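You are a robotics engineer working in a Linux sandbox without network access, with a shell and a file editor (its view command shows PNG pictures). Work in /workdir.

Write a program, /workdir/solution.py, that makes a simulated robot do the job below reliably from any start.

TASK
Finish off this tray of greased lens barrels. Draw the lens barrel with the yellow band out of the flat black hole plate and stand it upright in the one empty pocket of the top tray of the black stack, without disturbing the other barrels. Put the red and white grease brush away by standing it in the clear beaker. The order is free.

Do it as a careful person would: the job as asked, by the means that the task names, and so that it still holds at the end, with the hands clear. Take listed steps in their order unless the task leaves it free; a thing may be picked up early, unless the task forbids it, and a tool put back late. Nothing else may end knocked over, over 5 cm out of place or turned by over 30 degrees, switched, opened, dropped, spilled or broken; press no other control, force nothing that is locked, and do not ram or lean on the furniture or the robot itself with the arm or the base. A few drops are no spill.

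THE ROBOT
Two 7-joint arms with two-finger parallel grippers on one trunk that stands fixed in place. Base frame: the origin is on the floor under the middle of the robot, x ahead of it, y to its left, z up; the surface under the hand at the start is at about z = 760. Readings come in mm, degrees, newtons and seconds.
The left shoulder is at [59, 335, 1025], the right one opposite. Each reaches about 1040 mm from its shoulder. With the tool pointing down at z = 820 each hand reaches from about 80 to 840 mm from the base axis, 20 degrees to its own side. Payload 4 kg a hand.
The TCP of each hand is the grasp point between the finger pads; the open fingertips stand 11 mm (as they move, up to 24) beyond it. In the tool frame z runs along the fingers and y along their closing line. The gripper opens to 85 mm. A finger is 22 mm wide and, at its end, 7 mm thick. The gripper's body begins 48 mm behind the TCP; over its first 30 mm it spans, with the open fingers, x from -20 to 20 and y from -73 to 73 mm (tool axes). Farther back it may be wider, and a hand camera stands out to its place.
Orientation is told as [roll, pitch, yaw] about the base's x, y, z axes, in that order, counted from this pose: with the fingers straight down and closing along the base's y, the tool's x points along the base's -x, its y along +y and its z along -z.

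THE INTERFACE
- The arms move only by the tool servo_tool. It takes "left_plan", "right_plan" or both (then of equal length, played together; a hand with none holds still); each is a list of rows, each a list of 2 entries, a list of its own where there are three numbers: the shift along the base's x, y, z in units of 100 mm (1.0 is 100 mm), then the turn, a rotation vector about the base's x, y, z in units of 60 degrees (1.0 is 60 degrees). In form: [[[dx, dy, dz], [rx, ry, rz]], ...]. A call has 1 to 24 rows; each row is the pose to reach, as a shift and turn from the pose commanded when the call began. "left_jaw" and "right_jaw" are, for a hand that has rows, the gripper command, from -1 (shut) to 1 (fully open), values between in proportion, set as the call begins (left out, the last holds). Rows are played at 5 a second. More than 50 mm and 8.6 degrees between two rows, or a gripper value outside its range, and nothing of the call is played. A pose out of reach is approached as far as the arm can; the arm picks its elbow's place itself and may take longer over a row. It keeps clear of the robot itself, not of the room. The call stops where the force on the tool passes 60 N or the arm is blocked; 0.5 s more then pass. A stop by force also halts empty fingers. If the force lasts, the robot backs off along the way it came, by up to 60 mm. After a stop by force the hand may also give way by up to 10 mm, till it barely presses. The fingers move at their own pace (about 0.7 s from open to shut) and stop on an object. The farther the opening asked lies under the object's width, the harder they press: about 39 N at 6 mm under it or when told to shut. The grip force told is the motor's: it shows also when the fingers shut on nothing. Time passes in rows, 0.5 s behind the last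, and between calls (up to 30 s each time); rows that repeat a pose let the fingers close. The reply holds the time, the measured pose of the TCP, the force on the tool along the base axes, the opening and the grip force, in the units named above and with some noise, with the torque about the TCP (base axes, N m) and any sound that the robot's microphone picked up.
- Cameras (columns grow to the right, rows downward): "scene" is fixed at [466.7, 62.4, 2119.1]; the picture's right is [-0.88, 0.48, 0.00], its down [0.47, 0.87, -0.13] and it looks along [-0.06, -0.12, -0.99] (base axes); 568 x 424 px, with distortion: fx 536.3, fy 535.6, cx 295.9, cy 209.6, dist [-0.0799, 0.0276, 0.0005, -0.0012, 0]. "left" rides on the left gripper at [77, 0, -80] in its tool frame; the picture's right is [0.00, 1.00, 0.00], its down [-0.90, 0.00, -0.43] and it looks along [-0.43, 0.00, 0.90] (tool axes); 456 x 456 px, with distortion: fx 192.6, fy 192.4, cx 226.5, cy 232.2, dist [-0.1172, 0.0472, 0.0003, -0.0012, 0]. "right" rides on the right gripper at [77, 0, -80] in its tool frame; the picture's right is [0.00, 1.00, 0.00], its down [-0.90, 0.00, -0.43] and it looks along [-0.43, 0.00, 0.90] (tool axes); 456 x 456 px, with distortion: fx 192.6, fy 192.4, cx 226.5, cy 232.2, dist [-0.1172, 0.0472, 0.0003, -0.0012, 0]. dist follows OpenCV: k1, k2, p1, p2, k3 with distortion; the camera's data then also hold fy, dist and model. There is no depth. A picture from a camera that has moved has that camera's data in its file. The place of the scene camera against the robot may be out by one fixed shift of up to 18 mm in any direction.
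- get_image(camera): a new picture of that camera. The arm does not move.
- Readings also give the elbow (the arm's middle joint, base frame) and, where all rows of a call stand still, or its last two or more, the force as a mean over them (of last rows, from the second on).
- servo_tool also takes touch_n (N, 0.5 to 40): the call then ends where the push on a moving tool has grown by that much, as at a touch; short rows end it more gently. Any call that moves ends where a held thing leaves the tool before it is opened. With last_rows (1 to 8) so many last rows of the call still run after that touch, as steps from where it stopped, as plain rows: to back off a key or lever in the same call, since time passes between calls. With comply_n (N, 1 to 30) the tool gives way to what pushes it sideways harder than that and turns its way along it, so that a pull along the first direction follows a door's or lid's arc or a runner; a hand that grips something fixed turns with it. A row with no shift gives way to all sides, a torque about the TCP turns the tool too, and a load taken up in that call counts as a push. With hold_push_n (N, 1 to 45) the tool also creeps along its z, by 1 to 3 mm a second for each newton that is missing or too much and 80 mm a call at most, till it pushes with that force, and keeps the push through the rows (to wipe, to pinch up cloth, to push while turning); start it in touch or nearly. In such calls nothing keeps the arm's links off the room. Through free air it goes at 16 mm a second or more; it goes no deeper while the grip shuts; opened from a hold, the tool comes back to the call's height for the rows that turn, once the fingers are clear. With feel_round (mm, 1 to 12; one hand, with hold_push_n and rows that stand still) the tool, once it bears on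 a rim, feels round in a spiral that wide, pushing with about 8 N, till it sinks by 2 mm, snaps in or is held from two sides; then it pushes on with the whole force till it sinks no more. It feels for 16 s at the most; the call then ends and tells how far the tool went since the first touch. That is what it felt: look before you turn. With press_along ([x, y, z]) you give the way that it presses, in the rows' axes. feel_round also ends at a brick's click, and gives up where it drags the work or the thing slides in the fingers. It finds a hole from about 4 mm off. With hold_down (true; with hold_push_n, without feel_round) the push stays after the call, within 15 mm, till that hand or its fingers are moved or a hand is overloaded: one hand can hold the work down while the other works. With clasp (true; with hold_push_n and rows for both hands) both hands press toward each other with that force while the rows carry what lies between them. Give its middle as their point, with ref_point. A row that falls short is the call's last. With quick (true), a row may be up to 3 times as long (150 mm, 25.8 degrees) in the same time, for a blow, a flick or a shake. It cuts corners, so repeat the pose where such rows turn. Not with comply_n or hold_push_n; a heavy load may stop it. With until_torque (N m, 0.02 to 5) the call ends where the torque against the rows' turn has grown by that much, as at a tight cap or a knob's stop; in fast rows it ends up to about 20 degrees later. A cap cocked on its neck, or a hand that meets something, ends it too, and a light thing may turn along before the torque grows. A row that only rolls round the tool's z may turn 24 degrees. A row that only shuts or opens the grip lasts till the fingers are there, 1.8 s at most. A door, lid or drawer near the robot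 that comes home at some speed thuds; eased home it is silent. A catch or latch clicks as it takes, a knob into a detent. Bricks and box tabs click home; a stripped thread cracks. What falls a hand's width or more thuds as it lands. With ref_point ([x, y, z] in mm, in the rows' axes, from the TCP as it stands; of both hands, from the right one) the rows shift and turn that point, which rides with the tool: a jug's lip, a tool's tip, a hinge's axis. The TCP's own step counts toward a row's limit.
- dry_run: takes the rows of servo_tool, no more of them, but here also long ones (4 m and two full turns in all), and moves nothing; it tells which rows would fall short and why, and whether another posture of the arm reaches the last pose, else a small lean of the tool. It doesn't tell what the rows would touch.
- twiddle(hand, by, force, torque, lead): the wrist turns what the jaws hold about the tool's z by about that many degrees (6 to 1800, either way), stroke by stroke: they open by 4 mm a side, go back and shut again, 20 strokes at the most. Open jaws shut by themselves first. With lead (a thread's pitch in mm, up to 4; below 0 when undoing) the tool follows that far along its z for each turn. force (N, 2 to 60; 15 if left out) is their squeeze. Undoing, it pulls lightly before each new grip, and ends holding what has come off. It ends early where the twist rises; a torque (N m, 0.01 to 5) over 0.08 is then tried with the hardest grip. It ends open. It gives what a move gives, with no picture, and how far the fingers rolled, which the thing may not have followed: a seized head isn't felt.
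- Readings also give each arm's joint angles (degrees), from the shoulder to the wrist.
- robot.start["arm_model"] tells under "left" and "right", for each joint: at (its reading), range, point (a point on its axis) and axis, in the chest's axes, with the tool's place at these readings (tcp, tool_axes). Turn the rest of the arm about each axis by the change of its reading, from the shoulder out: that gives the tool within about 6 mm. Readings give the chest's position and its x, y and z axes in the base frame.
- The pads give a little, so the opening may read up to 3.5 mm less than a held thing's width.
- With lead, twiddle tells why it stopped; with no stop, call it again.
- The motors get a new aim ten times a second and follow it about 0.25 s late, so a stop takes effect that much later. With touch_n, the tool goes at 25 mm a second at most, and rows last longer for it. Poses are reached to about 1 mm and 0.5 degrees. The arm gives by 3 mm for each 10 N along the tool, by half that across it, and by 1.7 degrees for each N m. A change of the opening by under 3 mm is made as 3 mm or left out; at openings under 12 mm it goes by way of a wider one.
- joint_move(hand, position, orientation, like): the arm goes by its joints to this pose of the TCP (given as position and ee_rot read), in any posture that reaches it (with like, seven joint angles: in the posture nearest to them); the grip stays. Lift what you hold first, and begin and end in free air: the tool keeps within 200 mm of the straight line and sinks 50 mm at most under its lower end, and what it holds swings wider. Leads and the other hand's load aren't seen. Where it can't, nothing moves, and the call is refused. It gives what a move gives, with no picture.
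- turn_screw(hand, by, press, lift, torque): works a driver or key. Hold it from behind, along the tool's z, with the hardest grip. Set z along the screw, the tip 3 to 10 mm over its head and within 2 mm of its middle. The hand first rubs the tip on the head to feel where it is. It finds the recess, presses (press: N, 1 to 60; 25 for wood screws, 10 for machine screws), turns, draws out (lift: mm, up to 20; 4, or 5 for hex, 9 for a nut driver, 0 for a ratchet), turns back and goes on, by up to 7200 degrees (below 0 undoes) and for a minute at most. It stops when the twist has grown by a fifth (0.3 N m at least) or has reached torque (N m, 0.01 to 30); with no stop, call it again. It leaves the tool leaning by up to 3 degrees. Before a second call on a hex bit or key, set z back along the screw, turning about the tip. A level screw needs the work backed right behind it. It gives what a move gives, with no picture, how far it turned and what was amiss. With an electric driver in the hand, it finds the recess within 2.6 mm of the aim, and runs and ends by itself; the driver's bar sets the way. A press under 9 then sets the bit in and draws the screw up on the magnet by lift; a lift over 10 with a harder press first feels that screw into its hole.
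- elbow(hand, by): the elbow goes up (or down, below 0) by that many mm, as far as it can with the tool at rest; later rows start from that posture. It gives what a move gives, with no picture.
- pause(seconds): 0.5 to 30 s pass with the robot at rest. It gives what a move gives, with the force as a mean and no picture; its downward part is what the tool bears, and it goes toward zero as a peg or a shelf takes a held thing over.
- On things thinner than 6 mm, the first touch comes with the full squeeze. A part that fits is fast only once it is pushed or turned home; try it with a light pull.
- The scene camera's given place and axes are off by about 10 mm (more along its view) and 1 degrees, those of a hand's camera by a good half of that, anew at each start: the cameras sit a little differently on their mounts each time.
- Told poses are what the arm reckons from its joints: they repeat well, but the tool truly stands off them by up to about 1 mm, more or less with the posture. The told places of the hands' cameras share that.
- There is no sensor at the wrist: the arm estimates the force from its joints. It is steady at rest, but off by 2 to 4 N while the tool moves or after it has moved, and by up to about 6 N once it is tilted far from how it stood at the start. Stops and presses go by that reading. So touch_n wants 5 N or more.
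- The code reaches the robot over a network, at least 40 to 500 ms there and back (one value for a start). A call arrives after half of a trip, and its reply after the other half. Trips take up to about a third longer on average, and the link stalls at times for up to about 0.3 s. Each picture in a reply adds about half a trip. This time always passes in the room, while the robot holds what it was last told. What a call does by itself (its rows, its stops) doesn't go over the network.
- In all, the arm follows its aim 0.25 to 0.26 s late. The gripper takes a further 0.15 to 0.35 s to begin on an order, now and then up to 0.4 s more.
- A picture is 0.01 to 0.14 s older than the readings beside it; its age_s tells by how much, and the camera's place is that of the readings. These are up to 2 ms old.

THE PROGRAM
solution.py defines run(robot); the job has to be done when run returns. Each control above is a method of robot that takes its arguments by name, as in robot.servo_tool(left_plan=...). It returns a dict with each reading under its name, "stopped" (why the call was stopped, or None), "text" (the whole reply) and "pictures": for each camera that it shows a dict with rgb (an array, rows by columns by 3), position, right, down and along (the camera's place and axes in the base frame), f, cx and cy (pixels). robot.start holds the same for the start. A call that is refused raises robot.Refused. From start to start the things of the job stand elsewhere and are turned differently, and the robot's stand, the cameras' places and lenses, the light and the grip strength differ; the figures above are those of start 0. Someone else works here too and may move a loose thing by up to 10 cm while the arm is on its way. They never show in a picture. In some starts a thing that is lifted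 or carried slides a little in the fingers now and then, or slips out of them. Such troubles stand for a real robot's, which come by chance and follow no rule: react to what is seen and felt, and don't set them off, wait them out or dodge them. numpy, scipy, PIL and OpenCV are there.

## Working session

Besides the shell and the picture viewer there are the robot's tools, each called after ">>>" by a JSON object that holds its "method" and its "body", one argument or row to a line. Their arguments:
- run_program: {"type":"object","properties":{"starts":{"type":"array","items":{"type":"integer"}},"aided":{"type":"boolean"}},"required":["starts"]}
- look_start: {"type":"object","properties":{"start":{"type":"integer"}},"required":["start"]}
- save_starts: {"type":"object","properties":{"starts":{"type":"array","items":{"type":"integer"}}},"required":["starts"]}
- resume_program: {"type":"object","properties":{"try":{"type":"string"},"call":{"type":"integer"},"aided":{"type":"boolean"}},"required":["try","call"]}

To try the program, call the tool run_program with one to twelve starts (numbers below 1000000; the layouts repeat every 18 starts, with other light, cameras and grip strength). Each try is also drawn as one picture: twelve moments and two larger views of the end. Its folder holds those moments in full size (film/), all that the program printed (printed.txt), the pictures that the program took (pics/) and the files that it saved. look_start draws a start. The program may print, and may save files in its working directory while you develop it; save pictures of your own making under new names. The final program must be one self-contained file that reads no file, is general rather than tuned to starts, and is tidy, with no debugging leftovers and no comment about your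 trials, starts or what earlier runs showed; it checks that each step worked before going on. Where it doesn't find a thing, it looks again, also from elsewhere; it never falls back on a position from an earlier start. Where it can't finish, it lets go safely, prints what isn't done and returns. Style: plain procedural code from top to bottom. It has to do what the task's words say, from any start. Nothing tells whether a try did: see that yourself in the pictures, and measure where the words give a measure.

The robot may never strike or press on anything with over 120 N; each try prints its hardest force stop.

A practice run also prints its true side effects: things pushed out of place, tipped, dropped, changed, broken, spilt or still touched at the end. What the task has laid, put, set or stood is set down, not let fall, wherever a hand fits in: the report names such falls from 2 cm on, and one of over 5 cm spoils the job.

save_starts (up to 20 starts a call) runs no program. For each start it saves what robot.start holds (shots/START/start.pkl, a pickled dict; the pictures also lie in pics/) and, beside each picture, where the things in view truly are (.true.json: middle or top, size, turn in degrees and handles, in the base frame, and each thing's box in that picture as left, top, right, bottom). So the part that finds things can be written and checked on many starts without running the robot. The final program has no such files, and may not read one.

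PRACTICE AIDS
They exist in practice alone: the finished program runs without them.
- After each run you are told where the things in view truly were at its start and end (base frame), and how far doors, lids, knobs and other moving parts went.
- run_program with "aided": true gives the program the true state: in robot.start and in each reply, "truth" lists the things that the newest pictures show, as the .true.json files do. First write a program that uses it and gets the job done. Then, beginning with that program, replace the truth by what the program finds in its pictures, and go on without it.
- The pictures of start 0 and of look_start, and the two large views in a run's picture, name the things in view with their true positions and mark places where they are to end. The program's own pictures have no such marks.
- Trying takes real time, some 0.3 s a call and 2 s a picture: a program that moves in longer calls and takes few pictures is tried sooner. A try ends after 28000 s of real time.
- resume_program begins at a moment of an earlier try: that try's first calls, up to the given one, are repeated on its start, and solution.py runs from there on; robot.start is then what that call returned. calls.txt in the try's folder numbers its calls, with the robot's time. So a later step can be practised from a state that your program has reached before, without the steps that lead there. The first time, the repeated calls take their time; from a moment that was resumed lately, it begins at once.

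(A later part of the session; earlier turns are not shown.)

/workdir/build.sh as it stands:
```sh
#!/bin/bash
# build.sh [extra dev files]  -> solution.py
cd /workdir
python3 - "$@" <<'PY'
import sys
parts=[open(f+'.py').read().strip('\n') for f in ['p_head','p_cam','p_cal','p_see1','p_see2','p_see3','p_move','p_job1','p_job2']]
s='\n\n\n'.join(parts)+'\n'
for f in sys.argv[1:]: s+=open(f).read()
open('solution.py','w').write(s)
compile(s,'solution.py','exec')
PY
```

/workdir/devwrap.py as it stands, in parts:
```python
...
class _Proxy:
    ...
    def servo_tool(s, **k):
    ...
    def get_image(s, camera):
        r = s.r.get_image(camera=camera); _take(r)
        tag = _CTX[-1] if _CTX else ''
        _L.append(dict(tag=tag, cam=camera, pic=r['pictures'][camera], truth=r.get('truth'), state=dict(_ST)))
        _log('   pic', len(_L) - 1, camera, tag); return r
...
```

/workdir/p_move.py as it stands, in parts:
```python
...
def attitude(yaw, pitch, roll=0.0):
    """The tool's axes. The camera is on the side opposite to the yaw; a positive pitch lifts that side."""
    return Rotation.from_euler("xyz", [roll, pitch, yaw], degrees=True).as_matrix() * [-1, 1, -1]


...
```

>>> {"method": "run_program", "body": {
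  "starts": [8004,8005,8006,8012],
  "aided": true
}}

```text
start 8004: the program ran to its end; ended at 329 s after 208 calls; force stops 0; side effects: none; picture: runs/043_start8004/film.png
truly, at the start (base frame, mm): sample lens barrel middle [534.0, 44.0, 790.0], turned -90.0 degrees; front right pocket top [538.0, 167.0, 854.0], turned -77.0 degrees; grease brush middle [484.0, -211.0, 764.0], turned 65.0 degrees; beaker top [858.0, -118.0, 764.0], turned -77.0 degrees; lens barrel middle [528.0, 211.0, 872.0], turned -90.0 degrees; lens barrel middle [518.0, 255.0, 872.0], turned -90.0 degrees; lens barrel middle [583.0, 178.0, 872.0], turned -90.0 degrees; lens barrel middle [573.0, 222.0, 872.0], turned -90.0 degrees; lens barrel middle [508.0, 299.0, 872.0], turned -90.0 degrees; lens barrel middle [563.0, 265.0, 872.0], turned -90.0 degrees; lens barrel middle [628.0, 188.0, 872.0], turned -90.0 degrees; lens barrel middle [618.0, 232.0, 872.0], turned -90.0 degrees; lens barrel middle [553.0, 309.0, 872.0], turned -90.0 degrees; lens barrel middle [608.0, 276.0, 872.0], turned -90.0 degrees; top blister tray middle [612.0, 253.0, 862.0], turned -77.0 degrees; lens barrel middle [484.0, 78.0, 790.0], turned -150.0 degrees
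truly, at the end (base frame, mm): sample lens barrel middle [538.0, 168.0, 872.0], turned 53.0 degrees; front right pocket top [538.0, 167.0, 854.0], turned -77.0 degrees; grease brush middle [880.0, -104.0, 855.0], turned 25.0 degrees; beaker top [858.0, -118.0, 764.0], turned -77.0 degrees; lens barrel middle [508.0, 299.0, 872.0], turned -90.0 degrees; lens barrel middle [553.0, 309.0, 872.0], turned -90.0 degrees; lens barrel middle [518.0, 255.0, 872.0], turned -90.0 degrees; lens barrel middle [598.0, 320.0, 872.0], turned -90.0 degrees; lens barrel middle [563.0, 265.0, 872.0], turned -90.0 degrees; lens barrel middle [608.0, 276.0, 872.0], turned -90.0 degrees; lens barrel middle [528.0, 211.0, 872.0], turned -90.0 degrees; greased lens barrel middle [642.0, 330.0, 872.0], turned -136.0 degrees; lens barrel middle [573.0, 222.0, 872.0], turned -90.0 degrees; black mesh dust cover middle [511.0, -372.0, 793.0], its own corners [[446.0, -328.0, 762.0], [409.0, -434.0, 762.0], [606.0, -470.0, 765.0], [605.0, -279.0, 762.0]], 66% lying open; top blister tray middle [612.0, 253.0, 862.0], turned -77.0 degrees; clear tray cover middle [519.0, -609.0, 858.0], turned -100.0 degrees
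truly, parts that move: bench scale tare button slides from 0 (shut) to 2 (open) mm: -0 at the start, -0 to -0 on the way, -0 at the end
42 ['carry_barrel'] stopped in row 4 (left hand): the held thing left the tool; the commanded pose i
118 ['lower_barrel'] left short
301 ['stand_brush'] right short
t 329 pics 72 takes 5/1 pokes 3

start 8005: the program ran to its end; ended at 199 s after 96 calls; force stops 0; side effects: none; picture: runs/043_start8005/film.png
truly, at the start (base frame, mm): sample lens barrel middle [534.0, -6.0, 790.0], turned -90.0 degrees; front right pocket top [538.0, 117.0, 854.0], turned -77.0 degrees; grease brush middle [484.0, -261.0, 764.0], turned 65.0 degrees; beaker top [800.0, -220.0, 764.0], turned -90.0 degrees; lens barrel middle [528.0, 161.0, 872.0], turned -90.0 degrees; lens barrel middle [518.0, 205.0, 872.0], turned -90.0 degrees; lens barrel middle [508.0, 249.0, 872.0], turned -90.0 degrees; lens barrel middle [573.0, 172.0, 872.0], turned -90.0 degrees; lens barrel middle [563.0, 215.0, 872.0], turned -90.0 degrees; lens barrel middle [583.0, 128.0, 872.0], turned -90.0 degrees; lens barrel middle [553.0, 259.0, 872.0], turned -90.0 degrees; lens barrel middle [618.0, 182.0, 872.0], turned -90.0 degrees; lens barrel middle [608.0, 226.0, 872.0], turned -90.0 degrees; lens barrel middle [628.0, 138.0, 872.0], turned -90.0 degrees; top blister tray middle [612.0, 203.0, 862.0], turned -77.0 degrees; lens barrel middle [598.0, 270.0, 872.0], turned -90.0 degrees
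truly, at the end (base frame, mm): sample lens barrel middle [538.0, 117.0, 872.0], turned -90.0 degrees; front right pocket top [538.0, 117.0, 854.0], turned -77.0 degrees; grease brush middle [824.0, -208.0, 855.0], turned 20.0 degrees; beaker top [800.0, -220.0, 764.0], turned -90.0 degrees; lens barrel middle [508.0, 249.0, 872.0], turned -90.0 degrees; lens barrel middle [553.0, 259.0, 872.0], turned -90.0 degrees; lens barrel middle [598.0, 270.0, 872.0], turned -90.0 degrees; lens barrel middle [518.0, 205.0, 872.0], turned -90.0 degrees; lens barrel middle [563.0, 215.0, 872.0], turned -90.0 degrees; black mesh dust cover middle [512.0, -421.0, 794.0], its own corners [[447.0, -378.0, 762.0], [408.0, -476.0, 763.0], [606.0, -520.0, 765.0], [604.0, -328.0, 762.0]], 65% lying open; greased lens barrel middle [642.0, 280.0, 872.0], turned -136.0 degrees; lens barrel middle [608.0, 226.0, 872.0], turned -90.0 degrees; lens barrel middle [528.0, 161.0, 872.0], turned -90.0 degrees; lens barrel middle [573.0, 172.0, 872.0], turned -90.0 degrees; greased lens barrel middle [652.0, 236.0, 872.0], turned -128.0 degrees; greased lens barrel middle [687.0, 290.0, 872.0], turned 155.0 degrees
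truly, parts that move: loupe case lid turns from 0 (shut) to 100 (open) degrees: -0 at the start, -0 to -0 on the way, -0 at the end
166 ['stand_brush'] right short
t 199 pics 36 takes 1/1 pokes 1

start 8006: the program ran to its end; ended at 184 s after 96 calls; force stops 0; side effects: none; picture: runs/043_start8006/film.png
truly, at the start (base frame, mm): sample lens barrel middle [434.0, 94.0, 790.0], turned -90.0 degrees; front right pocket top [438.0, 217.0, 854.0], turned -77.0 degrees; grease brush middle [384.0, -161.0, 764.0], turned 65.0 degrees; beaker top [751.0, -130.0, 764.0], turned -52.0 degrees; lens barrel middle [428.0, 261.0, 872.0], turned -90.0 degrees; lens barrel middle [483.0, 228.0, 872.0], turned -90.0 degrees; lens barrel middle [473.0, 272.0, 872.0], turned -90.0 degrees; lens barrel middle [418.0, 305.0, 872.0], turned -90.0 degrees; lens barrel middle [463.0, 315.0, 872.0], turned -90.0 degrees; lens barrel middle [528.0, 238.0, 872.0], turned -90.0 degrees; lens barrel middle [408.0, 349.0, 872.0], turned -90.0 degrees; lens barrel middle [518.0, 282.0, 872.0], turned -90.0 degrees; lens barrel middle [453.0, 359.0, 872.0], turned -90.0 degrees; lens barrel middle [508.0, 326.0, 872.0], turned -90.0 degrees; top blister tray middle [512.0, 303.0, 862.0], turned -77.0 degrees; greased lens barrel middle [572.0, 248.0, 872.0], turned -137.0 degrees
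truly, at the end (base frame, mm): sample lens barrel middle [439.0, 217.0, 872.0], turned -63.0 degrees; front right pocket top [438.0, 217.0, 854.0], turned -77.0 degrees; grease brush middle [772.0, -114.0, 855.0], turned 27.0 degrees; beaker top [751.0, -130.0, 764.0], turned -52.0 degrees; lens barrel middle [453.0, 359.0, 872.0], turned -90.0 degrees; lens barrel middle [498.0, 370.0, 872.0], turned -90.0 degrees; lens barrel middle [408.0, 349.0, 872.0], turned -90.0 degrees; lens barrel middle [463.0, 315.0, 872.0], turned -90.0 degrees; lens barrel middle [508.0, 326.0, 872.0], turned -90.0 degrees; greased lens barrel middle [542.0, 380.0, 872.0], turned -136.0 degrees; lens barrel middle [418.0, 305.0, 872.0], turned -90.0 degrees; greased lens barrel middle [552.0, 336.0, 872.0], turned -128.0 degrees; lens barrel middle [473.0, 272.0, 872.0], turned -90.0 degrees; top blister tray middle [512.0, 303.0, 862.0], turned -77.0 degrees; lens barrel middle [518.0, 282.0, 872.0], turned -90.0 degrees; greased lens barrel middle [587.0, 390.0, 872.0], turned 154.0 degrees
truly, parts that move: bench scale tare button slides from 0 (shut) to 2 (open) mm: -0 at the start, -0 to -0 on the way, -0 at the end
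t 184 pics 36 takes 1/1 pokes 1

start 8012: the program ran to its end; ended at 187 s after 96 calls; force stops 0; side effects: none; picture: runs/043_start8012/film.png
truly, at the start (base frame, mm): sample lens barrel middle [484.0, -56.0, 790.0], turned -90.0 degrees; front right pocket top [488.0, 67.0, 854.0], turned -77.0 degrees; grease brush middle [434.0, -311.0, 764.0], turned 65.0 degrees; beaker top [750.0, -270.0, 764.0], turned -90.0 degrees; lens barrel middle [533.0, 78.0, 872.0], turned -90.0 degrees; lens barrel middle [578.0, 88.0, 872.0], turned -90.0 degrees; lens barrel middle [523.0, 122.0, 872.0], turned -90.0 degrees; lens barrel middle [568.0, 132.0, 872.0], turned -90.0 degrees; lens barrel middle [478.0, 111.0, 872.0], turned -90.0 degrees; greased lens barrel middle [622.0, 98.0, 872.0], turned -137.0 degrees; greased lens barrel middle [612.0, 142.0, 872.0], turned -8.0 degrees; lens barrel middle [513.0, 165.0, 872.0], turned -90.0 degrees; lens barrel middle [558.0, 176.0, 872.0], turned -90.0 degrees; top blister tray middle [562.0, 153.0, 862.0], turned -77.0 degrees; lens barrel middle [468.0, 155.0, 872.0], turned -90.0 degrees; greased lens barrel middle [667.0, 108.0, 872.0], turned 8.0 degrees
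truly, at the end (base frame, mm): sample lens barrel middle [487.0, 68.0, 872.0], turned -90.0 degrees; front right pocket top [488.0, 67.0, 854.0], turned -77.0 degrees; grease brush middle [774.0, -258.0, 855.0], turned 16.0 degrees; beaker top [750.0, -270.0, 764.0], turned -90.0 degrees; lens barrel middle [503.0, 209.0, 872.0], turned -90.0 degrees; lens barrel middle [458.0, 199.0, 872.0], turned -90.0 degrees; lens barrel middle [548.0, 220.0, 872.0], turned -90.0 degrees; black mesh dust cover middle [461.0, -472.0, 793.0], its own corners [[397.0, -428.0, 762.0], [359.0, -534.0, 762.0], [556.0, -570.0, 765.0], [555.0, -379.0, 762.0]], 66% lying open; greased lens barrel middle [592.0, 230.0, 872.0], turned -136.0 degrees; lens barrel middle [513.0, 165.0, 872.0], turned -90.0 degrees; lens barrel middle [468.0, 155.0, 872.0], turned -90.0 degrees; greased lens barrel middle [637.0, 240.0, 872.0], turned 154.0 degrees; lens barrel middle [558.0, 176.0, 872.0], turned -90.0 degrees; greased lens barrel middle [602.0, 186.0, 872.0], turned -128.0 degrees; grease dish middle [527.0, -286.0, 773.0], turned -90.0 degrees; top blister tray middle [562.0, 153.0, 862.0], turned -77.0 degrees
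t 187 pics 36 takes 1/1 pokes 1
```

```bash
cd /workdir && grep -v "pic \| dry " runs/043_start8004/log.txt | awk '$1>36 && $1<240' | grep -v "find_rings\|measure_ring (889\|seat_barrel$" | cut -c1-230 | head -120
```

```text
  36.5    l 9 [534.4  44.4 857.8] [-0.1  0.  44.9] gap 40.5 0.0 F [-0.3  0.5 -0.7] [ 14  47 -31  78  25  62  86]  
  36.5  = fit_barrel [[533.82, 44.33, 790.14], [0.0, 0.0, 1.0], 0.89]
  36.5  = shows_barrel True
  39.6    l 12 [533.4  44.1 815.9] [-0.2  0.  44.8] gap 40.5 0.1 F [ 0.2 -0.9  1.6] [ 15  50 -29  81  27  56  84]  
  41.0    l 1 [533.4  44.1 816.1] [-0.1  0.  44.8] gap 23.9 24.5 F [ 0.2 -0.8  1.9] [ 15  50 -29  81  27  56  84]  
  41.0  = take_barrel  True cpu 0.04
  41.0 > carry_barrel
  42.2    l 7 [533.5  48.  938. ] [-0.3  0.  44.8] gap 0.0 18.1 F [-0.1  0.3  0.1] [ 14  42 -33  72  22  72  89] stopped in row 4 (left hand): the held thing left the tool; the commanded pose is now the  
  42.2       T sample lens barrel [486.0, 49.0, 791.0] -76.0 172
  42.2  = carry_barrel  False cpu 0.00
  42.2 > let_go
  42.2  = let_go  None cpu 0.00
  43.6    l 4 [ 533.2   47.9 1050.7] [-0.2  0.  44.9] gap 0.0 18.0 F [ 0.  -1.   0.3] [ 15  38 -34  58  20  90  92]  
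  43.6       T sample lens barrel [484.0, 50.0, 790.0] -76.0 180
  46.9   J l [ 450.   400.6 1100.3] [ 0.1  0.  49.8] [-14  12  -5  83   1  85 140] 
  49.6    l 10 [497.7  31.2 979.4] [  0.1 -18.1  23.7] gap 0.0 17.9 F [ 3.   0.4 -0.8] [ 32  29 -18  84  29  64  96]  
  51.8    l 7 [519.4  12.2 980.4] [ -0.2 -17.8  69.2] gap 0.0 17.8 F [ 0.8  0.1 -2.7] [40 42 -7 60 21 86 62]  
  54.3    l 9 [517.1 158.4 980.3] [-0.2 29.7 98.6] gap 0.0 18.0 F [-0.1 -1.4 -0.4] [-11  25 -19  98 -26  54  90]  
  56.9    l 9 [553.4  26.6 979.9] [ -0.1 -14.9 134.1] gap 0.0 18.6 F [ 0.1 -1.   0.8] [ 36  54  12  34  -5 106  17]  
  56.9  = find_barrel  [[484.17, 52.02, 789.36], [0.03, 0.03, -1.0]] cpu 0.27
  59.2    l 7 [ 611.8  173.  1040.8] [  0.1 -14.6 149. ] gap 0.0 18.7 F [-0.1 -0.7 -2.6] [ 18  55   5  22   0 118  16]  ['left hand out of reach, approached as far as the arm can: row 5 (row 5: joint 6 at its end (1 is at the shou
  61.8    l 8 [ 557.   348.5 1048.4] [ -0.3  30.1 121.9] gap 0.0 18.4 F [ 0.6 -1.7 -0.7] [-40  23 -30  89 -20  63  80]  
  64.3    l 9 [ 616.4  214.9 1068.7] [  0.2 -18.2  92. ] gap 0.0 18.3 F [-0.5 -0.8 -0.6] [ 14  44 -18  41  29 105  65]  
  66.3    l 7 [ 588.4  227.  1069.6] [  0.2 -18.1  46.6] gap 0.0 18.0 F [-0.7 -0.5  1.3] [  3  29 -30  71  32  81 100]  
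  66.3  = measure_ring (872.0, 'light') [[538.67, 166.78, 872.0], 0.91] cpu 0.02
  66.3  = find_tray  {'pocket': [538.29, 168.8, 872.0], 'tops': 'array(19, 3)'} cpu 0.74
  66.3  = plan_barrel  {'cost': 2041.25, 'axis': [-0.0, -0.0, -1.0], 'held': [5.99, 0.0, 29.95], 'take': [481.0, 40.16, 817.33, 75.0, -35.0, 0.0], 'opening': 40.0, 'lean': 90, 'pitch': 55.0, 'place': [468.17, -11.98, 784.0], 'yaw'
  66.3 > take_barrel
  70.2    l 10 [474.8  16.5 851.4] [  0.  -34.9  74.7] gap 40.1 0.1 F [-0.3  0.1  0.2] [49 55 -8 67 33 84 39]  
  70.2       T sample lens barrel [452.0, -15.0, 790.0] -76.0 180
  70.2  = fit_barrel [[479.8, 59.33, 789.36], [0.0, 0.0, -1.0], -0.78]
  70.2  = shows_barrel False
  70.2  = take_barrel  False cpu 0.04
  70.2 > let_go
  70.2  = let_go  None cpu 0.00
  72.2    l 6 [ 475.    16.3 1050.6] [ 0.1  0.2 74.8] gap 40.1 0.1 F [ 0.   0.3 -1.3] [ 25  31 -22  66  11  85  60]  
  77.0   J l [ 450.2  399.8 1100.4] [ 0.  -0.1 50.2] [-16  12  -7  83   2  85 139] 
  80.3    l 10 [448.   38.5 979.5] [ -0.1 -17.9  21.2] gap 40.1 0.2 F [-0.6 -1.  -0.2] [ 32  24 -21  93  29  62  94]  
  83.1    l 7 [468.5  15.7 980.3] [  0.2 -18.   66.2] gap 40.1 0.0 F [-0.4  2.2 -0.7] [ 41  36 -11  71  22  83  58]  
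  85.5    l 9 [471.4 162.6 979.9] [-0.2 30.2 96.5] gap 40.1 0.1 F [1.5 1.2 0. ] [-14  20 -20 105 -29  53  95]  
  88.3    l 9 [504.2  30.7 979.8] [  0.2 -15.4 131.4] gap 40.1 0.1 F [-0.6  1.  -0.7] [40 46 12 51 -4 98 17]  
  88.3  = find_barrel  [[452.42, -14.43, 790.89], [0.04, -0.02, -1.0]] cpu 0.35
  90.7    l 8 [ 617.6  209.8 1056.3] [  0.2 -13.1 152.9] gap 40.1 0.0 F [0.1 1.4 0.2] [ 16  52  15  24  -8 117  18]  ['left hand out of reach, approached as far as the arm can: row 6 (row 6: joint 6 at its end (1 is at the should'
  93.2    l 8 [ 557.  353. 1049.] [  0.   29.8 122.3] gap 40.1 0.0 F [ 0.8 -1.3 -0.9] [-29  21 -12  88 -27  66  86]  
  95.9    l 9 [ 618.6  219.3 1068.7] [ -0.1 -18.1  92.1] gap 40.1 0.0 F [-1.5  0.8 -0.9] [ 18  43  -6  42  21 102  69]  
  97.9    l 7 [ 590.9  230.3 1070.1] [  0.3 -18.   47.2] gap 40.1 0.2 F [-0.8 -1.2  0.7] [ 10  27 -16  70  25  79 104]  
  97.9  = measure_ring (872.0, 'light') [[538.58, 166.83, 872.0], 0.92] cpu 0.01
  97.9  = find_tray  {'pocket': [538.25, 168.51, 872.0], 'tops': 'array(19, 3)'} cpu 0.70
  97.9  = plan_barrel  {'cost': 2038.25, 'axis': [-0.0, -0.0, -1.0], 'held': [5.99, 0.0, 29.95], 'take': [443.73, -23.11, 818.85, 45.0, -35.0, 0.0], 'opening': 40.0, 'lean': 90, 'pitch': 55.0, 'place': [436.42, 33.57, 784.0], 'yaw
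  97.9 > take_barrel
 102.3    l 12 [426.2 -40.8 852.9] [ -0.3 -34.8  45.1] gap 40.1 0.0 F [-0.5 -0.5  1.1] [ 56  48 -14  82  45  72  45]  
 102.3  = fit_barrel [[451.95, -15.88, 790.89], [0.0, 0.0, -1.0], 0.81]
 102.3  = shows_barrel True
 105.4    l 12 [443.2 -23.7 819.1] [  0.  -35.2  44.9] gap 40.1 0.0 F [-1.3 -0.5  0.3] [ 54  51 -13  85  48  68  44]  
 106.8    l 1 [443.2 -23.8 819.3] [  0.  -35.2  44.9] gap 23.6 24.8 F [-1.3 -0.7  0.7] [ 54  51 -13  85  48  68  44]  
 106.8  = take_barrel  True cpu 0.04
 106.8 > carry_barrel
 111.4    l 20 [421.9  57.4 838.1] [ -0.3  55.  119.7] gap 23.6 24.7 F [ 1.2 -2.   1.4] [-24  62 -54 144   3 -43  62]  
 111.4       T sample lens barrel [437.0, 33.0, 826.0] 30.0 90
 111.4 > lower_barrel
 114.6    l 13 [422.6  58.  796.1] [ -0.5  55.3 119.4] gap 23.6 25.2 F [ 0.1 -0.1  5.3] [-23  71 -49 143   8 -48  65]  
 114.6       T sample lens barrel [438.0, 33.0, 784.0] 30.0 90
 116.2    l 1 [422.7  58.1 796.1] [ -0.6  55.3 119.3] gap 33.6 0.0 F [ 0.9 -1.2 -0.1] [-23  71 -49 143   8 -48  65]  
 118.0    l 2 [414.6  72.9 806.7] [  0.6  55.2 120.3] gap 33.6 0.0 F [ 0.8 -1.5 -0.6] [-31  77 -59 145  -4 -46  82]  ['left hand out of reach, approached as far as the arm can: row 1 (row 1: joint 4 at its end (1 is at the should'
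 118.0  = lower_barrel  True cpu 0.01
 118.0  = carry_barrel  True cpu 0.02
 118.0 > let_go
 118.0  = let_go  None cpu 0.00
 121.5    l 9 [ 414.6   73.3 1050.8] [  0.2   0.1 120.3] gap 33.6 0.0 F [0.8 0.  0.4] [34 18 -3 84  1 78 23]  
 128.0   J l [ 449.9  400.2 1099.7] [-0.2  0.1 50.3] [-12  11  -2  84   0  85 140] 
 130.8    l 10 [399.1  22.4 980. ] [  0.3 -18.2  16. ] gap 33.6 0.1 F [ 0.1 -0.3 -2.2] [ 36  21 -24  98  30  61  91]  
 132.8    l 7 [417.6  -0.4 980.2] [  0.  -17.8  61.5] gap 33.6 0.1 F [1.4 1.2 0.3] [ 45  33 -14  78  24  80  56]  
 135.3    l 9 [435.  145.7 980.1] [ 0.2 30.  91.6] gap 33.6 0.2 F [-0.6 -1.5 -1. ] [-12  17 -20 109 -30  54  98]  
 137.9    l 9 [452.8   9.  980.1] [ -0.2 -15.1 126.2] gap 33.6 0.2 F [-1.   1.1  0.6] [45 41  8 60 -1 93 16]  
 137.9  = find_barrel  [[437.48, 33.35, 784.44], [0.51, -0.86, 0.0]] cpu 0.52
 140.8    l 9 [ 609.9  207.1 1054.6] [  0.1 -14.7 151.9] gap 33.6 0.0 F [-1.3  0.2 -1.1] [ 16  52   7  24  -1 118  17]  ['left hand out of reach, approached as far as the arm can: row 7 (row 7: joint 6 at its end (1 is at the shou
 143.3    l 8 [ 557.6  352.6 1048.4] [ -0.1  30.2 122.1] gap 33.6 0.1 F [ 2.1 -2.1 -1.2] [-34  22 -19  88 -24  64  84]  
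 145.7    l 9 [ 617.6  219.1 1068.8] [  0.1 -18.1  92.2] gap 33.6 0.1 F [-2.1  0.4  0.6] [ 16  43 -11  42  24 103  67]  
 147.8    l 7 [ 589.9  230.3 1070.2] [ -0.1 -18.2  47.1] gap 33.6 0.0 F [ 0.7 -0.5 -0.1] [  7  27 -22  71  28  79 102]  
 147.8  = measure_ring (872.0, 'light') [[538.71, 167.1, 872.0], 0.93] cpu 0.02
 147.8  = find_tray  {'pocket': [538.3, 168.58, 872.0], 'tops': 'array(19, 3)'} cpu 0.76
 147.8  = plan_barrel  {'cost': 1050.83, 'axis': [0.51, -0.86, 0.0], 'held': [-13.32, 0.0, 23.76], 'take': [448.8, 14.35, 800.34, 120.8, -25.0, 0.0], 'opening': 40.0, 'lean': 0, 'pitch': 65.0, 'place': [469.48, -14.65, 790.0], 'ya
 147.8 > take_barrel
 153.0    l 15 [458.2  -0.8 838. ] [  0.  -25.  120.7] gap 40.9 0.1 F [-1.4  0.3 -1.5] [40 58 -8 56 12 90 11]  
 153.0  = fit_barrel [[437.19, 33.33, 784.44], [0.51, -0.86, 0.0], 0.56]
 153.0  = shows_barrel True
 156.1    l 12 [448.3  14.  800.8] [  0.  -24.9 120.7] gap 40.5 0.0 F [-0.3 -0.7  0.5] [40 58 -8 63 12 83 10]  
 157.4    l 1 [448.3  13.9 800.9] [  0.  -24.9 120.7] gap 23.6 24.2 F [-0.3 -0.7  0.6] [40 58 -8 63 12 83 10]  
 157.4  = take_barrel  True cpu 0.04
 157.4 > carry_barrel
 161.0    l 15 [466.   1. 854.] [  0.7  65.1 105.9] gap 23.6 25.1 F [ 0.8 -1.8 -0.8] [-29  72 -58 126  34 -18  49]  
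 161.0       T sample lens barrel [471.0, -15.0, 832.0] 49.0 1
 161.0 > lower_barrel
 164.3    l 13 [464.8   0.5 812.3] [ -0.4  65.3 104.3] gap 23.6 25.0 F [-0.1 -1.  -0.5] [-28  77 -54 124  38 -21  52] stopped in row 13 (left hand): the force on the tool changed by as much as was asked; the  
 164.3       T sample lens barrel [470.0, -16.0, 790.0] 48.0 1
 165.5    l 1 [464.8   0.5 812.2] [ -0.4  65.3 104.3] gap 33.6 0.0 F [-0.2 -1.  -1.1] [-28  77 -54 124  38 -21  52]  
 165.5       T sample lens barrel [470.0, -16.0, 790.0] 48.0 0
 166.4    l 2 [455.2  37.5 830. ] [ -0.4  65.2 103.8] gap 33.6 0.1 F [ 0.8 -2.  -1.9] [-36  76 -58 127  41 -15  51]  
 166.4  = lower_barrel  True cpu 0.01
 166.4  = carry_barrel  True cpu 0.02
 166.4 > let_go
 166.4  = let_go  None cpu 0.00
 169.3    l 10 [ 455.2   36.6 1050.6] [  0.1   0.3 104. ] gap 33.6 0.1 F [1.5 0.8 0. ] [ 18  29 -31  72  14  83  28]  
 175.6   J l [ 450.1  400.3 1100.3] [ 0.  -0.1 50. ] [-14  12  -5  84   1  85 139] 
 178.4    l 11 [432.2 -24.9 979.5] [  0.  -17.9  14.5] gap 33.6 0.0 F [ 1.6  0.6 -0.2] [ 38  28 -24  88  32  64  93]  
 180.5    l 7 [449.3 -47.9 979.7] [  0.  -18.   59.7] gap 33.6 0.0 F [ 0.7 -1.  -1.1] [ 48  40 -11  64  23  85  59]  
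 182.9    l 9 [470.4  97.1 980.1] [ 0.  30.2 89.7] gap 33.6 0.0 F [ 0.9 -1.1  0.7] [ -7  24 -24 100 -25  53  90]  
 185.5    l 9 [486.1 -38.7 980.3] [  0.  -15.2 124.2] gap 33.6 0.0 F [-0.2 -0.1  0.4] [ 46  51  10  41  -3 103  17]  
 185.5  = find_barrel  [[470.61, -15.0, 789.97], [-0.06, -0.01, 1.0]] cpu 0.28
 188.3    l 9 [ 614.   194.8 1056.7] [ -0.1 -13.3 151.7] gap 33.6 0.0 F [ 1.3  1.2 -0.5] [ 18  52  14  23  -7 117  17]  ['left hand out of reach, approached as far as the arm can: row 7 (row 7: joint 6 at its end (1 is at the shou
 190.8    l 8 [ 557.2  352.2 1047.3] [ -0.1  30.1 122.1] gap 33.6 0.0 F [-0.4  0.5 -1.1] [-26  21  -8  89 -29  66  88]  
 193.3    l 9 [ 618.8  219.3 1069.7] [ -0.1 -18.3  92.4] gap 33.6 0.1 F [-0.7 -0.2 -1. ] [ 19  43  -3  42  19 102  69]  
 195.3    l 7 [ 589.5  231.1 1070. ] [  0.  -17.9  46.9] gap 33.6 0.0 F [ 1.5 -1.2 -0.4] [ 12  26 -14  71  23  78 106]  
 195.3  = measure_ring (872.0, 'light') [[538.68, 166.96, 872.0], 0.92] cpu 0.02
 195.3  = find_tray  {'pocket': [538.34, 168.64, 872.0], 'tops': 'array(19, 3)'} cpu 0.78
 195.3  = plan_barrel  {'cost': -63.0, 'axis': [0.0, 0.0, 1.0], 'held': [0.0, 0.0, 26.0], 'take': [470.61, -15.0, 815.97, 45.0, 0.0, 0.0], 'opening': 40.0, 'lean': None, 'pitch': 0.0, 'place': [538.34, 168.64, 872.0], 'yaw': 45, '
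 195.3 > take_barrel
 199.4    l 11 [471.  -15.2 857.5] [ 0.   0.1 45.3] gap 40.5 0.1 F [ 0.5  0.9 -1.8] [ 29  43 -20  82  16  58  83]  
 199.4  = fit_barrel [[471.11, -15.14, 789.97], [0.0, 0.0, 1.0], 0.77]
 199.4  = shows_barrel True
```

```bash
cd /workdir && ls runs/042_start8012/pics | grep png | tr '\n' ' '; cat runs/042_start8012/pics/006_left.json | head -c 900; echo; ls runs/042_start8012/film
```

```text
000_left.png 000_right.png 000_scene.png 006_left.png 008_left.png 010_left.png 013_left.png 015_left.png 018_left.png 020_left.png 022_left.png 025_left.png 027_left.png 030_left.png 032_left.png 037_left.png 046_left.png 048_left.png 051_left.png 053_left.png 056_left.png 058_left.png 061_left.png 063_left.png 068_left.png 081_left.png 083_left.png 086_left.png 088_left.png 090_left.png 093_left.png 095_left.png 097_left.png 119_left.png 131_left.png 133_left.png 136_left.png 138_left.png 140_left.png 143_left.png 145_left.png 147_left.png 168_left.png 181_left.png 183_left.png 185_left.png 187_left.png 190_left.png 192_left.png 194_left.png 196_left.png 202_left.png 206_left.png 238_left.png 241_left.png 243_left.png 245_left.png 247_scene.png 249_right.png 251_right.png 253_right.png 255_right.png 257_right.png 259_right.png 261_right.png 264_right.png 266_right.png 268_right.png 270_right.png 276_right.png 278_right.png 283_right.png 289_right.png 291_right.png 293_right.png 295_right.png 297_right.png 299_right.png 302_right.png 307_right.png 309_right.png 320_right.png 322_right.png 324_right.png 327_right.png 329_right.png 331_right.png 333_right.png 339_right.png 341_right.png 346_right.png 355_right.png 357_right.png 359_right.png {"position": [453.7, 6.5, 1129.1], "right": [-0.2965, 0.955, 0.0026], "down": [0.864, 0.2671, 0.4267], "along": [0.4069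, 0.1288, -0.9044], "f": 192.6, "cx": 226.5, "cy": 232.2, "fy": 192.4, "dist": [-0.1172, 0.0472, 0.0003, -0.0012, 0], "model": "radial", "age_s": 0.071}
00_0s.png
01_23s.png
02_52s.png
03_75s.png
04_113s.png
05_145s.png
06_177s.png
07_228s.png
08_287s.png
09_352s.png
10_451s.png
11_557s.png
```

```bash
cd /workdir && ls runs/042_start8011/pics | grep left.png | tr '\n' ' '; python3 - <<'PY'
from PIL import Image
import glob
fs=['runs/042_start8012/pics/%s_left.png'%n for n in ('037','068','202','206')]
a=sorted(glob.glob('runs/042_start8011/pics/*_left.png')); b=sorted(glob.glob('runs/042_start8005/pics/*_left.png'))
fs+= [a[14], b[14]]
print(fs)
W=Image.new('RGB',(456*3,456*2))
for i,f in enumerate(fs): W.paste(Image.open(f),(456*(i%3),456*(i//3)))
W.save('v/k1.png')
PY
```

```text
000_left.png 005_left.png 007_left.png 010_left.png 012_left.png 014_left.png 017_left.png 019_left.png 021_left.png 024_left.png 027_left.png 029_left.png 032_left.png 036_left.png 041_left.png 050_left.png 052_left.png 055_left.png 057_left.png ['runs/042_start8012/pics/037_left.png', 'runs/042_start8012/pics/068_left.png', 'runs/042_start8012/pics/202_left.png', 'runs/042_start8012/pics/206_left.png', 'runs/042_start8011/pics/041_left.png', 'runs/042_start8005/pics/043_left.png']
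```

View /workdir/v/k1.png

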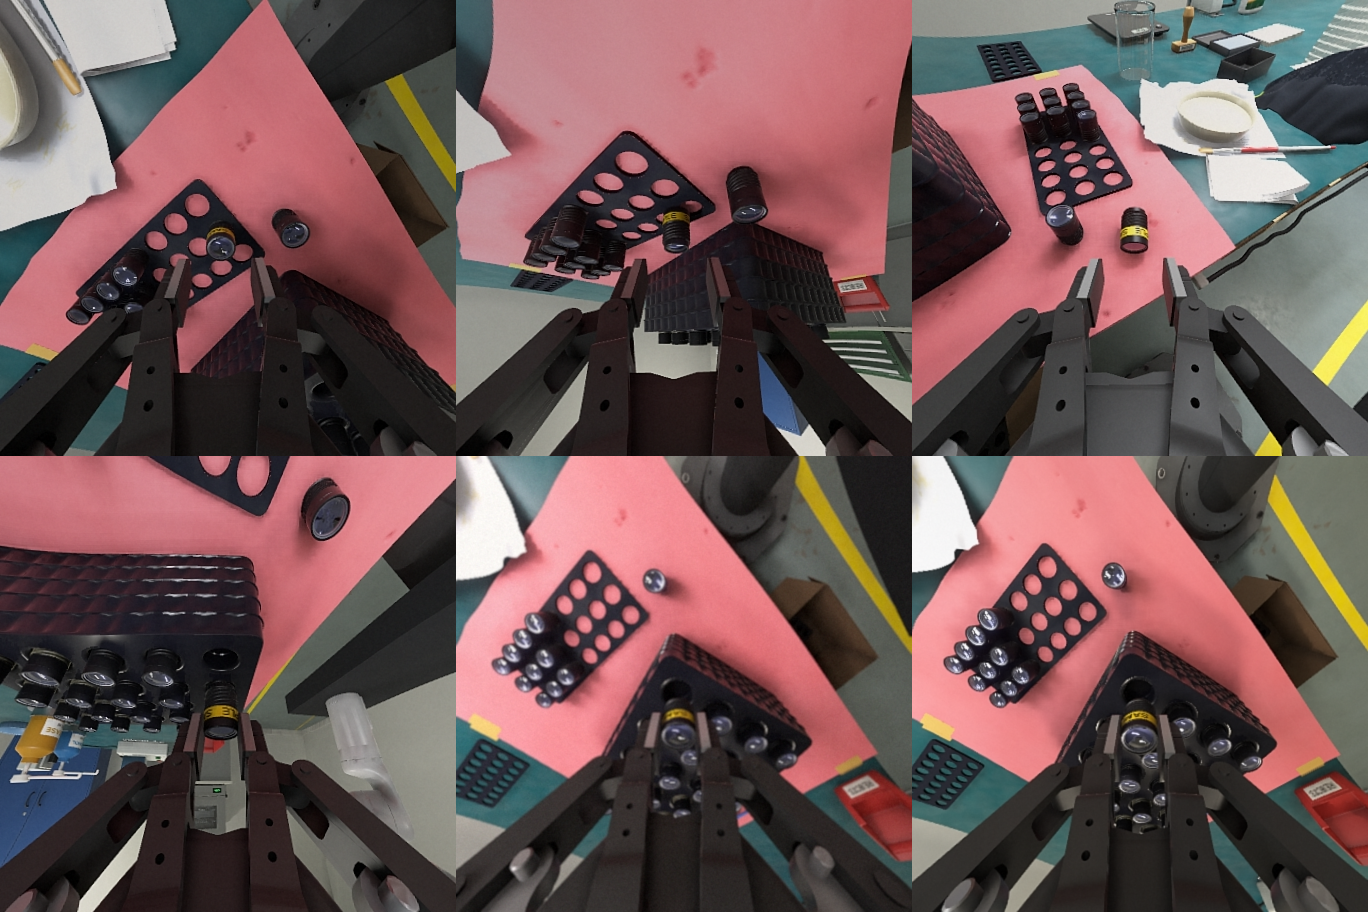

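```bash
cd /workdir && sed -n 27,40p runs/042_start8005/calls.txt | tr '\n' '|'; echo; sed -n 27,62p runs/042_start8006/calls.txt | tr '\n' '|'; echo; sed -n 27,50p runs/042_start8004/calls.txt | tr '\n' '|'; cat > probe.py <<'PY'


def run(robot):
    import pickle
    r = robot.get_image(camera='left')
    np.set_printoptions(precision=1, suppress=True)
    print(r['left_position'], r['left_ee_rot'], r['left_finger_gap'])
    for t in r['truth']:
        if t['name'] in ('sample lens barrel', 'front right pocket'): print(t)
    pickle.dump(r, open('probe.pkl', 'wb'))
PY
./build.sh probe.py
```

```text
27 44.0 s dry_run|28 44.3 s dry_run|29 46.9 s servo_tool|30 47.2 s get_image|31 50.8 s servo_tool|32 52.4 s servo_tool|33 54.6 s servo_tool|34 54.9 s get_image|35 58.5 s servo_tool|36 59.9 s servo_tool|37 61.1 s servo_tool|38 62.7 s servo_tool|39 65.7 s joint_move|40 68.2 s servo_tool|
27 40.5 s dry_run|28 40.7 s dry_run|29 42.8 s servo_tool|30 43.0 s get_image|31 46.5 s servo_tool|32 47.8 s servo_tool|33 49.6 s servo_tool|34 51.1 s servo_tool|35 54.2 s joint_move|36 56.3 s servo_tool|37 56.5 s get_image|38 58.7 s servo_tool|39 58.9 s get_image|40 61.5 s servo_tool|41 61.7 s get_image|42 64.8 s servo_tool|43 65.0 s get_image|44 67.1 s servo_tool|45 67.3 s get_image|46 70.1 s servo_tool|47 70.3 s get_image|48 73.0 s servo_tool|49 73.2 s get_image|50 75.5 s servo_tool|51 75.7 s get_image|52 77.2 s dry_run|53 77.4 s dry_run|54 80.1 s servo_tool|55 80.3 s get_image|56 83.6 s servo_tool|57 85.1 s servo_tool|58 87.0 s servo_tool|59 87.2 s get_image|60 90.7 s servo_tool|61 92.0 s servo_tool|62 93.1 s servo_tool|
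27 34.0 s dry_run|28 34.1 s dry_run|29 36.5 s servo_tool|30 36.6 s get_image|31 39.7 s servo_tool|32 41.0 s servo_tool|33 43.1 s servo_tool|34 43.2 s get_image|35 45.8 s servo_tool|36 46.8 s servo_tool|37 48.2 s servo_tool|38 49.1 s servo_tool|39 50.9 s servo_tool|40 51.8 s servo_tool|41 53.8 s servo_tool|42 54.7 s servo_tool|43 56.3 s servo_tool|44 57.3 s servo_tool|45 59.5 s servo_tool|46 61.0 s servo_tool|47 62.2 s servo_tool|48 63.5 s servo_tool|49 66.4 s joint_move|50 69.1 s servo_tool|
```

>>> {"method": "resume_program", "body": {
  "try": "042_start8012",
  "call": 177,
  "aided": true
}}

```text
start 8012: the program crashed; ended at 270 s after 1 calls; force stops 0; side effects: sample is still touched; picture: runs/044_start8012/film.png
truly, at the start (base frame, mm): sample lens barrel middle [484.0, -56.0, 790.0], turned -90.0 degrees; front right pocket top [488.0, 67.0, 854.0], turned -77.0 degrees; grease brush middle [434.0, -311.0, 764.0], turned 65.0 degrees; beaker top [750.0, -270.0, 764.0], turned -90.0 degrees; lens barrel middle [533.0, 78.0, 872.0], turned -90.0 degrees; lens barrel middle [578.0, 88.0, 872.0], turned -90.0 degrees; lens barrel middle [523.0, 122.0, 872.0], turned -90.0 degrees; lens barrel middle [568.0, 132.0, 872.0], turned -90.0 degrees; lens barrel middle [478.0, 111.0, 872.0], turned -90.0 degrees; greased lens barrel middle [622.0, 98.0, 872.0], turned -137.0 degrees; greased lens barrel middle [612.0, 142.0, 872.0], turned -8.0 degrees; lens barrel middle [513.0, 165.0, 872.0], turned -90.0 degrees; lens barrel middle [558.0, 176.0, 872.0], turned -90.0 degrees; top blister tray middle [562.0, 153.0, 862.0], turned -77.0 degrees; lens barrel middle [468.0, 155.0, 872.0], turned -90.0 degrees; greased lens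 barrel middle [667.0, 108.0, 872.0], turned 8.0 degrees
truly, at the end (base frame, mm): sample lens barrel middle [486.0, 71.0, 912.0], turned 26.0 degrees; front right pocket top [488.0, 67.0, 854.0], turned -77.0 degrees; grease brush middle [434.0, -311.0, 764.0], turned 65.0 degrees; beaker top [750.0, -270.0, 764.0], turned -90.0 degrees; lens barrel middle [533.0, 78.0, 872.0], turned -90.0 degrees; lens barrel middle [478.0, 111.0, 872.0], turned -90.0 degrees; lens barrel middle [523.0, 122.0, 872.0], turned -90.0 degrees; lens barrel middle [578.0, 88.0, 872.0], turned -90.0 degrees; lens barrel middle [468.0, 155.0, 872.0], turned -90.0 degrees; lens barrel middle [568.0, 132.0, 872.0], turned -90.0 degrees; lens barrel middle [513.0, 165.0, 872.0], turned -90.0 degrees; top blister tray middle [562.0, 154.0, 862.0], turned -77.0 degrees; lens barrel middle [558.0, 176.0, 872.0], turned -90.0 degrees; greased lens barrel middle [622.0, 98.0, 872.0], turned -137.0 degrees; stacked blister tray middle [562.0, 153.0, 842.0], turned -77.0 degrees; lens barrel middle [458.0, 199.0, 872.0], turned -90.0 degrees
Traceback (most recent call last):
  File "solution.py", line 1090, in run
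    print(r['left_position'], r['left_ee_rot'], r['left_finger_gap'])
          ~^^^^^^^^^^^^^^^^^
KeyError: 'left_position'
```

```bash
cd /workdir && cat > probe.py <<'PY'


def run(robot):
    import pickle
    r = robot.servo_tool(left_plan=[[[0, 0, 0], [0, 0, 0]]])
    p = robot.get_image(camera='left')
    np.set_printoptions(precision=1, suppress=True)
    print(r['left_position'], r['left_ee_rot'], r['left_finger_gap'])
    for t in p['truth']:
        if t['name'] in ('sample lens barrel', 'front right pocket'): print(t)
        if t['name'] == 'sample lens barrel':
            ro, pi, ya = r['left_ee_rot']
            print('in tool', (np.array(t['centre']) - r['left_position']) @ attitude(ya, pi, ro))
PY
./build.sh probe.py
```

```text
(no output)
```

>>> {"method": "resume_program", "body": {
  "try": "042_start8012",
  "call": 177,
  "aided": true
}}

```text
start 8012: the program ran to its end; ended at 271 s after 2 calls; force stops 0; side effects: sample is still touched; picture: runs/045_start8012/film.png
truly, at the start (base frame, mm): sample lens barrel middle [484.0, -56.0, 790.0], turned -90.0 degrees; front right pocket top [488.0, 67.0, 854.0], turned -77.0 degrees; grease brush middle [434.0, -311.0, 764.0], turned 65.0 degrees; beaker top [750.0, -270.0, 764.0], turned -90.0 degrees; lens barrel middle [533.0, 78.0, 872.0], turned -90.0 degrees; lens barrel middle [578.0, 88.0, 872.0], turned -90.0 degrees; lens barrel middle [523.0, 122.0, 872.0], turned -90.0 degrees; lens barrel middle [568.0, 132.0, 872.0], turned -90.0 degrees; lens barrel middle [478.0, 111.0, 872.0], turned -90.0 degrees; greased lens barrel middle [622.0, 98.0, 872.0], turned -137.0 degrees; greased lens barrel middle [612.0, 142.0, 872.0], turned -8.0 degrees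; lens barrel middle [513.0, 165.0, 872.0], turned -90.0 degrees; lens barrel middle [558.0, 176.0, 872.0], turned -90.0 degrees; top blister tray middle [562.0, 153.0, 862.0], turned -77.0 degrees; lens barrel middle [468.0, 155.0, 872.0], turned -90.0 degrees; greased lens barrel middle [667.0, 108.0, 872.0], turned 8.0 degrees
truly, at the end (base frame, mm): sample lens barrel middle [486.0, 71.0, 912.0], turned 26.0 degrees; front right pocket top [488.0, 67.0, 854.0], turned -77.0 degrees; grease brush middle [434.0, -311.0, 764.0], turned 65.0 degrees; beaker top [750.0, -270.0, 764.0], turned -90.0 degrees; lens barrel middle [533.0, 78.0, 872.0], turned -90.0 degrees; lens barrel middle [478.0, 111.0, 872.0], turned -90.0 degrees; lens barrel middle [523.0, 122.0, 872.0], turned -90.0 degrees; lens barrel middle [578.0, 88.0, 872.0], turned -90.0 degrees; lens barrel middle [468.0, 155.0, 872.0], turned -90.0 degrees; lens barrel middle [568.0, 132.0, 872.0], turned -90.0 degrees; lens barrel middle [513.0, 165.0, 872.0], turned -90.0 degrees; top blister tray middle [562.0, 154.0, 862.0], turned -77.0 degrees; lens barrel middle [558.0, 176.0, 872.0], turned -90.0 degrees; greased lens barrel middle [622.0, 98.0, 872.0], turned -137.0 degrees; stacked blister tray middle [562.0, 153.0, 842.0], turned -77.0 degrees; lens barrel middle [458.0, 199.0, 872.0], turned -90.0 degrees
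[490.4, 55.9, 942.3] [0.2, -35.4, 104.9] 23.5
{'name': 'sample lens barrel', 'centre': [486.0, 71.0, 912.0], 'size': [24.0, 24.0, 36.0], 'yaw': 26.0, 'tilt': 8, 'foot_top_z': [892.0, 932.0]}
in tool [ 4.7  0.3 33.8]
{'name': 'front right pocket', 'top': [488.0, 67.0, 854.0], 'size': [28.0, 28.0], 'yaw': -77.0}
```

>>> {"method": "resume_program", "body": {
  "try": "042_start8012",
  "call": 175,
  "aided": true
}}

```text
start 8012: the program ran to its end; ended at 266 s after 2 calls; force stops 0; side effects: sample is still touched; picture: runs/046_start8012/film.png
truly, at the start (base frame, mm): sample lens barrel middle [484.0, -56.0, 790.0], turned -90.0 degrees; front right pocket top [488.0, 67.0, 854.0], turned -77.0 degrees; grease brush middle [434.0, -311.0, 764.0], turned 65.0 degrees; beaker top [750.0, -270.0, 764.0], turned -90.0 degrees; lens barrel middle [533.0, 78.0, 872.0], turned -90.0 degrees; lens barrel middle [578.0, 88.0, 872.0], turned -90.0 degrees; lens barrel middle [523.0, 122.0, 872.0], turned -90.0 degrees; lens barrel middle [568.0, 132.0, 872.0], turned -90.0 degrees; lens barrel middle [478.0, 111.0, 872.0], turned -90.0 degrees; greased lens barrel middle [622.0, 98.0, 872.0], turned -137.0 degrees; greased lens barrel middle [612.0, 142.0, 872.0], turned -8.0 degrees; lens barrel middle [513.0, 165.0, 872.0], turned -90.0 degrees; lens barrel middle [558.0, 176.0, 872.0], turned -90.0 degrees; top blister tray middle [562.0, 153.0, 862.0], turned -77.0 degrees; lens barrel middle [468.0, 155.0, 872.0], turned -90.0 degrees; greased lens barrel middle [667.0, 108.0, 872.0], turned 8.0 degrees
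truly, at the end (base frame, mm): sample lens barrel middle [404.0, -73.0, 784.0], turned 60.0 degrees; front right pocket top [488.0, 67.0, 854.0], turned -77.0 degrees; grease brush middle [434.0, -311.0, 764.0], turned 65.0 degrees; beaker top [750.0, -270.0, 764.0], turned -90.0 degrees; lens barrel middle [434.0, -22.0, 790.0], turned -150.0 degrees; lens barrel middle [564.0, -96.0, 790.0], turned -6.0 degrees; lower hole plate middle [566.0, -63.0, 774.0], turned -96.0 degrees; folded white wipe middle [407.0, -241.0, 765.0], its own corners [[411.0, -179.0, 761.0], [404.0, -179.0, 762.0], [400.0, -181.0, 763.0], [411.0, -183.0, 764.0]], 28% lying open; lens barrel middle [478.0, 111.0, 872.0], turned -90.0 degrees; lens barrel middle [595.0, -66.0, 790.0], turned -99.0 degrees; lens barrel middle [592.0, -99.0, 790.0], turned -127.0 degrees; lens barrel middle [533.0, 78.0, 872.0], turned -90.0 degrees; lens barrel middle [598.0, -33.0, 790.0], turned 67.0 degrees; lens barrel middle [523.0, 122.0, 872.0], turned -90.0 degrees; lens barrel middle [622.0, -69.0, 790.0], turned 51.0 degrees; lens barrel middle [468.0, 155.0, 872.0], turned -90.0 degrees
[378.6, -58.8, 796.8] [0.5, 54.9, 151.1] 23.5
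{'name': 'sample lens barrel', 'centre': [404.0, -73.0, 784.0], 'size': [24.0, 24.0, 36.0], 'yaw': 60.0, 'tilt': 90, 'foot_top_z': [770.0, 798.0]}
in tool [ 6.3 -0.1 31.2]
{'name': 'front right pocket', 'top': [488.0, 67.0, 854.0], 'size': [28.0, 28.0], 'yaw': -77.0}
```

>>> {"method": "resume_program", "body": {
  "try": "042_start8005",
  "call": 34,
  "aided": true
}}

```text
start 8005: the program ran to its end; ended at 57 s after 2 calls; force stops 0; side effects: sample is still touched; picture: runs/047_start8005/film.png
truly, at the start (base frame, mm): sample lens barrel middle [534.0, -6.0, 790.0], turned -90.0 degrees; front right pocket top [538.0, 117.0, 854.0], turned -77.0 degrees; grease brush middle [484.0, -261.0, 764.0], turned 65.0 degrees; beaker top [800.0, -220.0, 764.0], turned -90.0 degrees; lens barrel middle [528.0, 161.0, 872.0], turned -90.0 degrees; lens barrel middle [518.0, 205.0, 872.0], turned -90.0 degrees; lens barrel middle [508.0, 249.0, 872.0], turned -90.0 degrees; lens barrel middle [573.0, 172.0, 872.0], turned -90.0 degrees; lens barrel middle [563.0, 215.0, 872.0], turned -90.0 degrees; lens barrel middle [583.0, 128.0, 872.0], turned -90.0 degrees; lens barrel middle [553.0, 259.0, 872.0], turned -90.0 degrees; lens barrel middle [618.0, 182.0, 872.0], turned -90.0 degrees; lens barrel middle [608.0, 226.0, 872.0], turned -90.0 degrees; lens barrel middle [628.0, 138.0, 872.0], turned -90.0 degrees; top blister tray middle [612.0, 203.0, 862.0], turned -77.0 degrees; lens barrel middle [598.0, 270.0, 872.0], turned -90.0 degrees
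truly, at the end (base frame, mm): sample lens barrel middle [538.0, 117.0, 915.0], turned -90.0 degrees; front right pocket top [538.0, 117.0, 854.0], turned -77.0 degrees; grease brush middle [484.0, -261.0, 764.0], turned 65.0 degrees; beaker top [800.0, -220.0, 764.0], turned -90.0 degrees; lens barrel middle [528.0, 161.0, 872.0], turned -90.0 degrees; lens barrel middle [583.0, 128.0, 872.0], turned -90.0 degrees; lens barrel middle [573.0, 172.0, 872.0], turned -90.0 degrees; lens barrel middle [518.0, 205.0, 872.0], turned -90.0 degrees; lens barrel middle [628.0, 138.0, 872.0], turned -90.0 degrees; lens barrel middle [563.0, 215.0, 872.0], turned -90.0 degrees; lens barrel middle [618.0, 182.0, 872.0], turned -90.0 degrees; top blister tray middle [612.0, 203.0, 862.0], turned -77.0 degrees; lens barrel middle [608.0, 226.0, 872.0], turned -90.0 degrees; stacked blister tray middle [612.0, 203.0, 842.0], turned -77.0 degrees; lens barrel middle [508.0, 249.0, 872.0], turned -90.0 degrees; greased lens barrel middle [672.0, 148.0, 872.0], turned -137.0 degrees
[538.5, 117.6, 939.9] [-0.1, -0.1, 45.0] 23.9
{'name': 'sample lens barrel', 'centre': [538.0, 117.0, 915.0], 'size': [24.0, 24.0, 36.0], 'yaw': -90.0, 'tilt': 1, 'foot_top_z': [896.0, 933.0]}
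in tool [ 0.8 -0.  24.9]
{'name': 'front right pocket', 'top': [538.0, 117.0, 854.0], 'size': [28.0, 28.0], 'yaw': -77.0}
```

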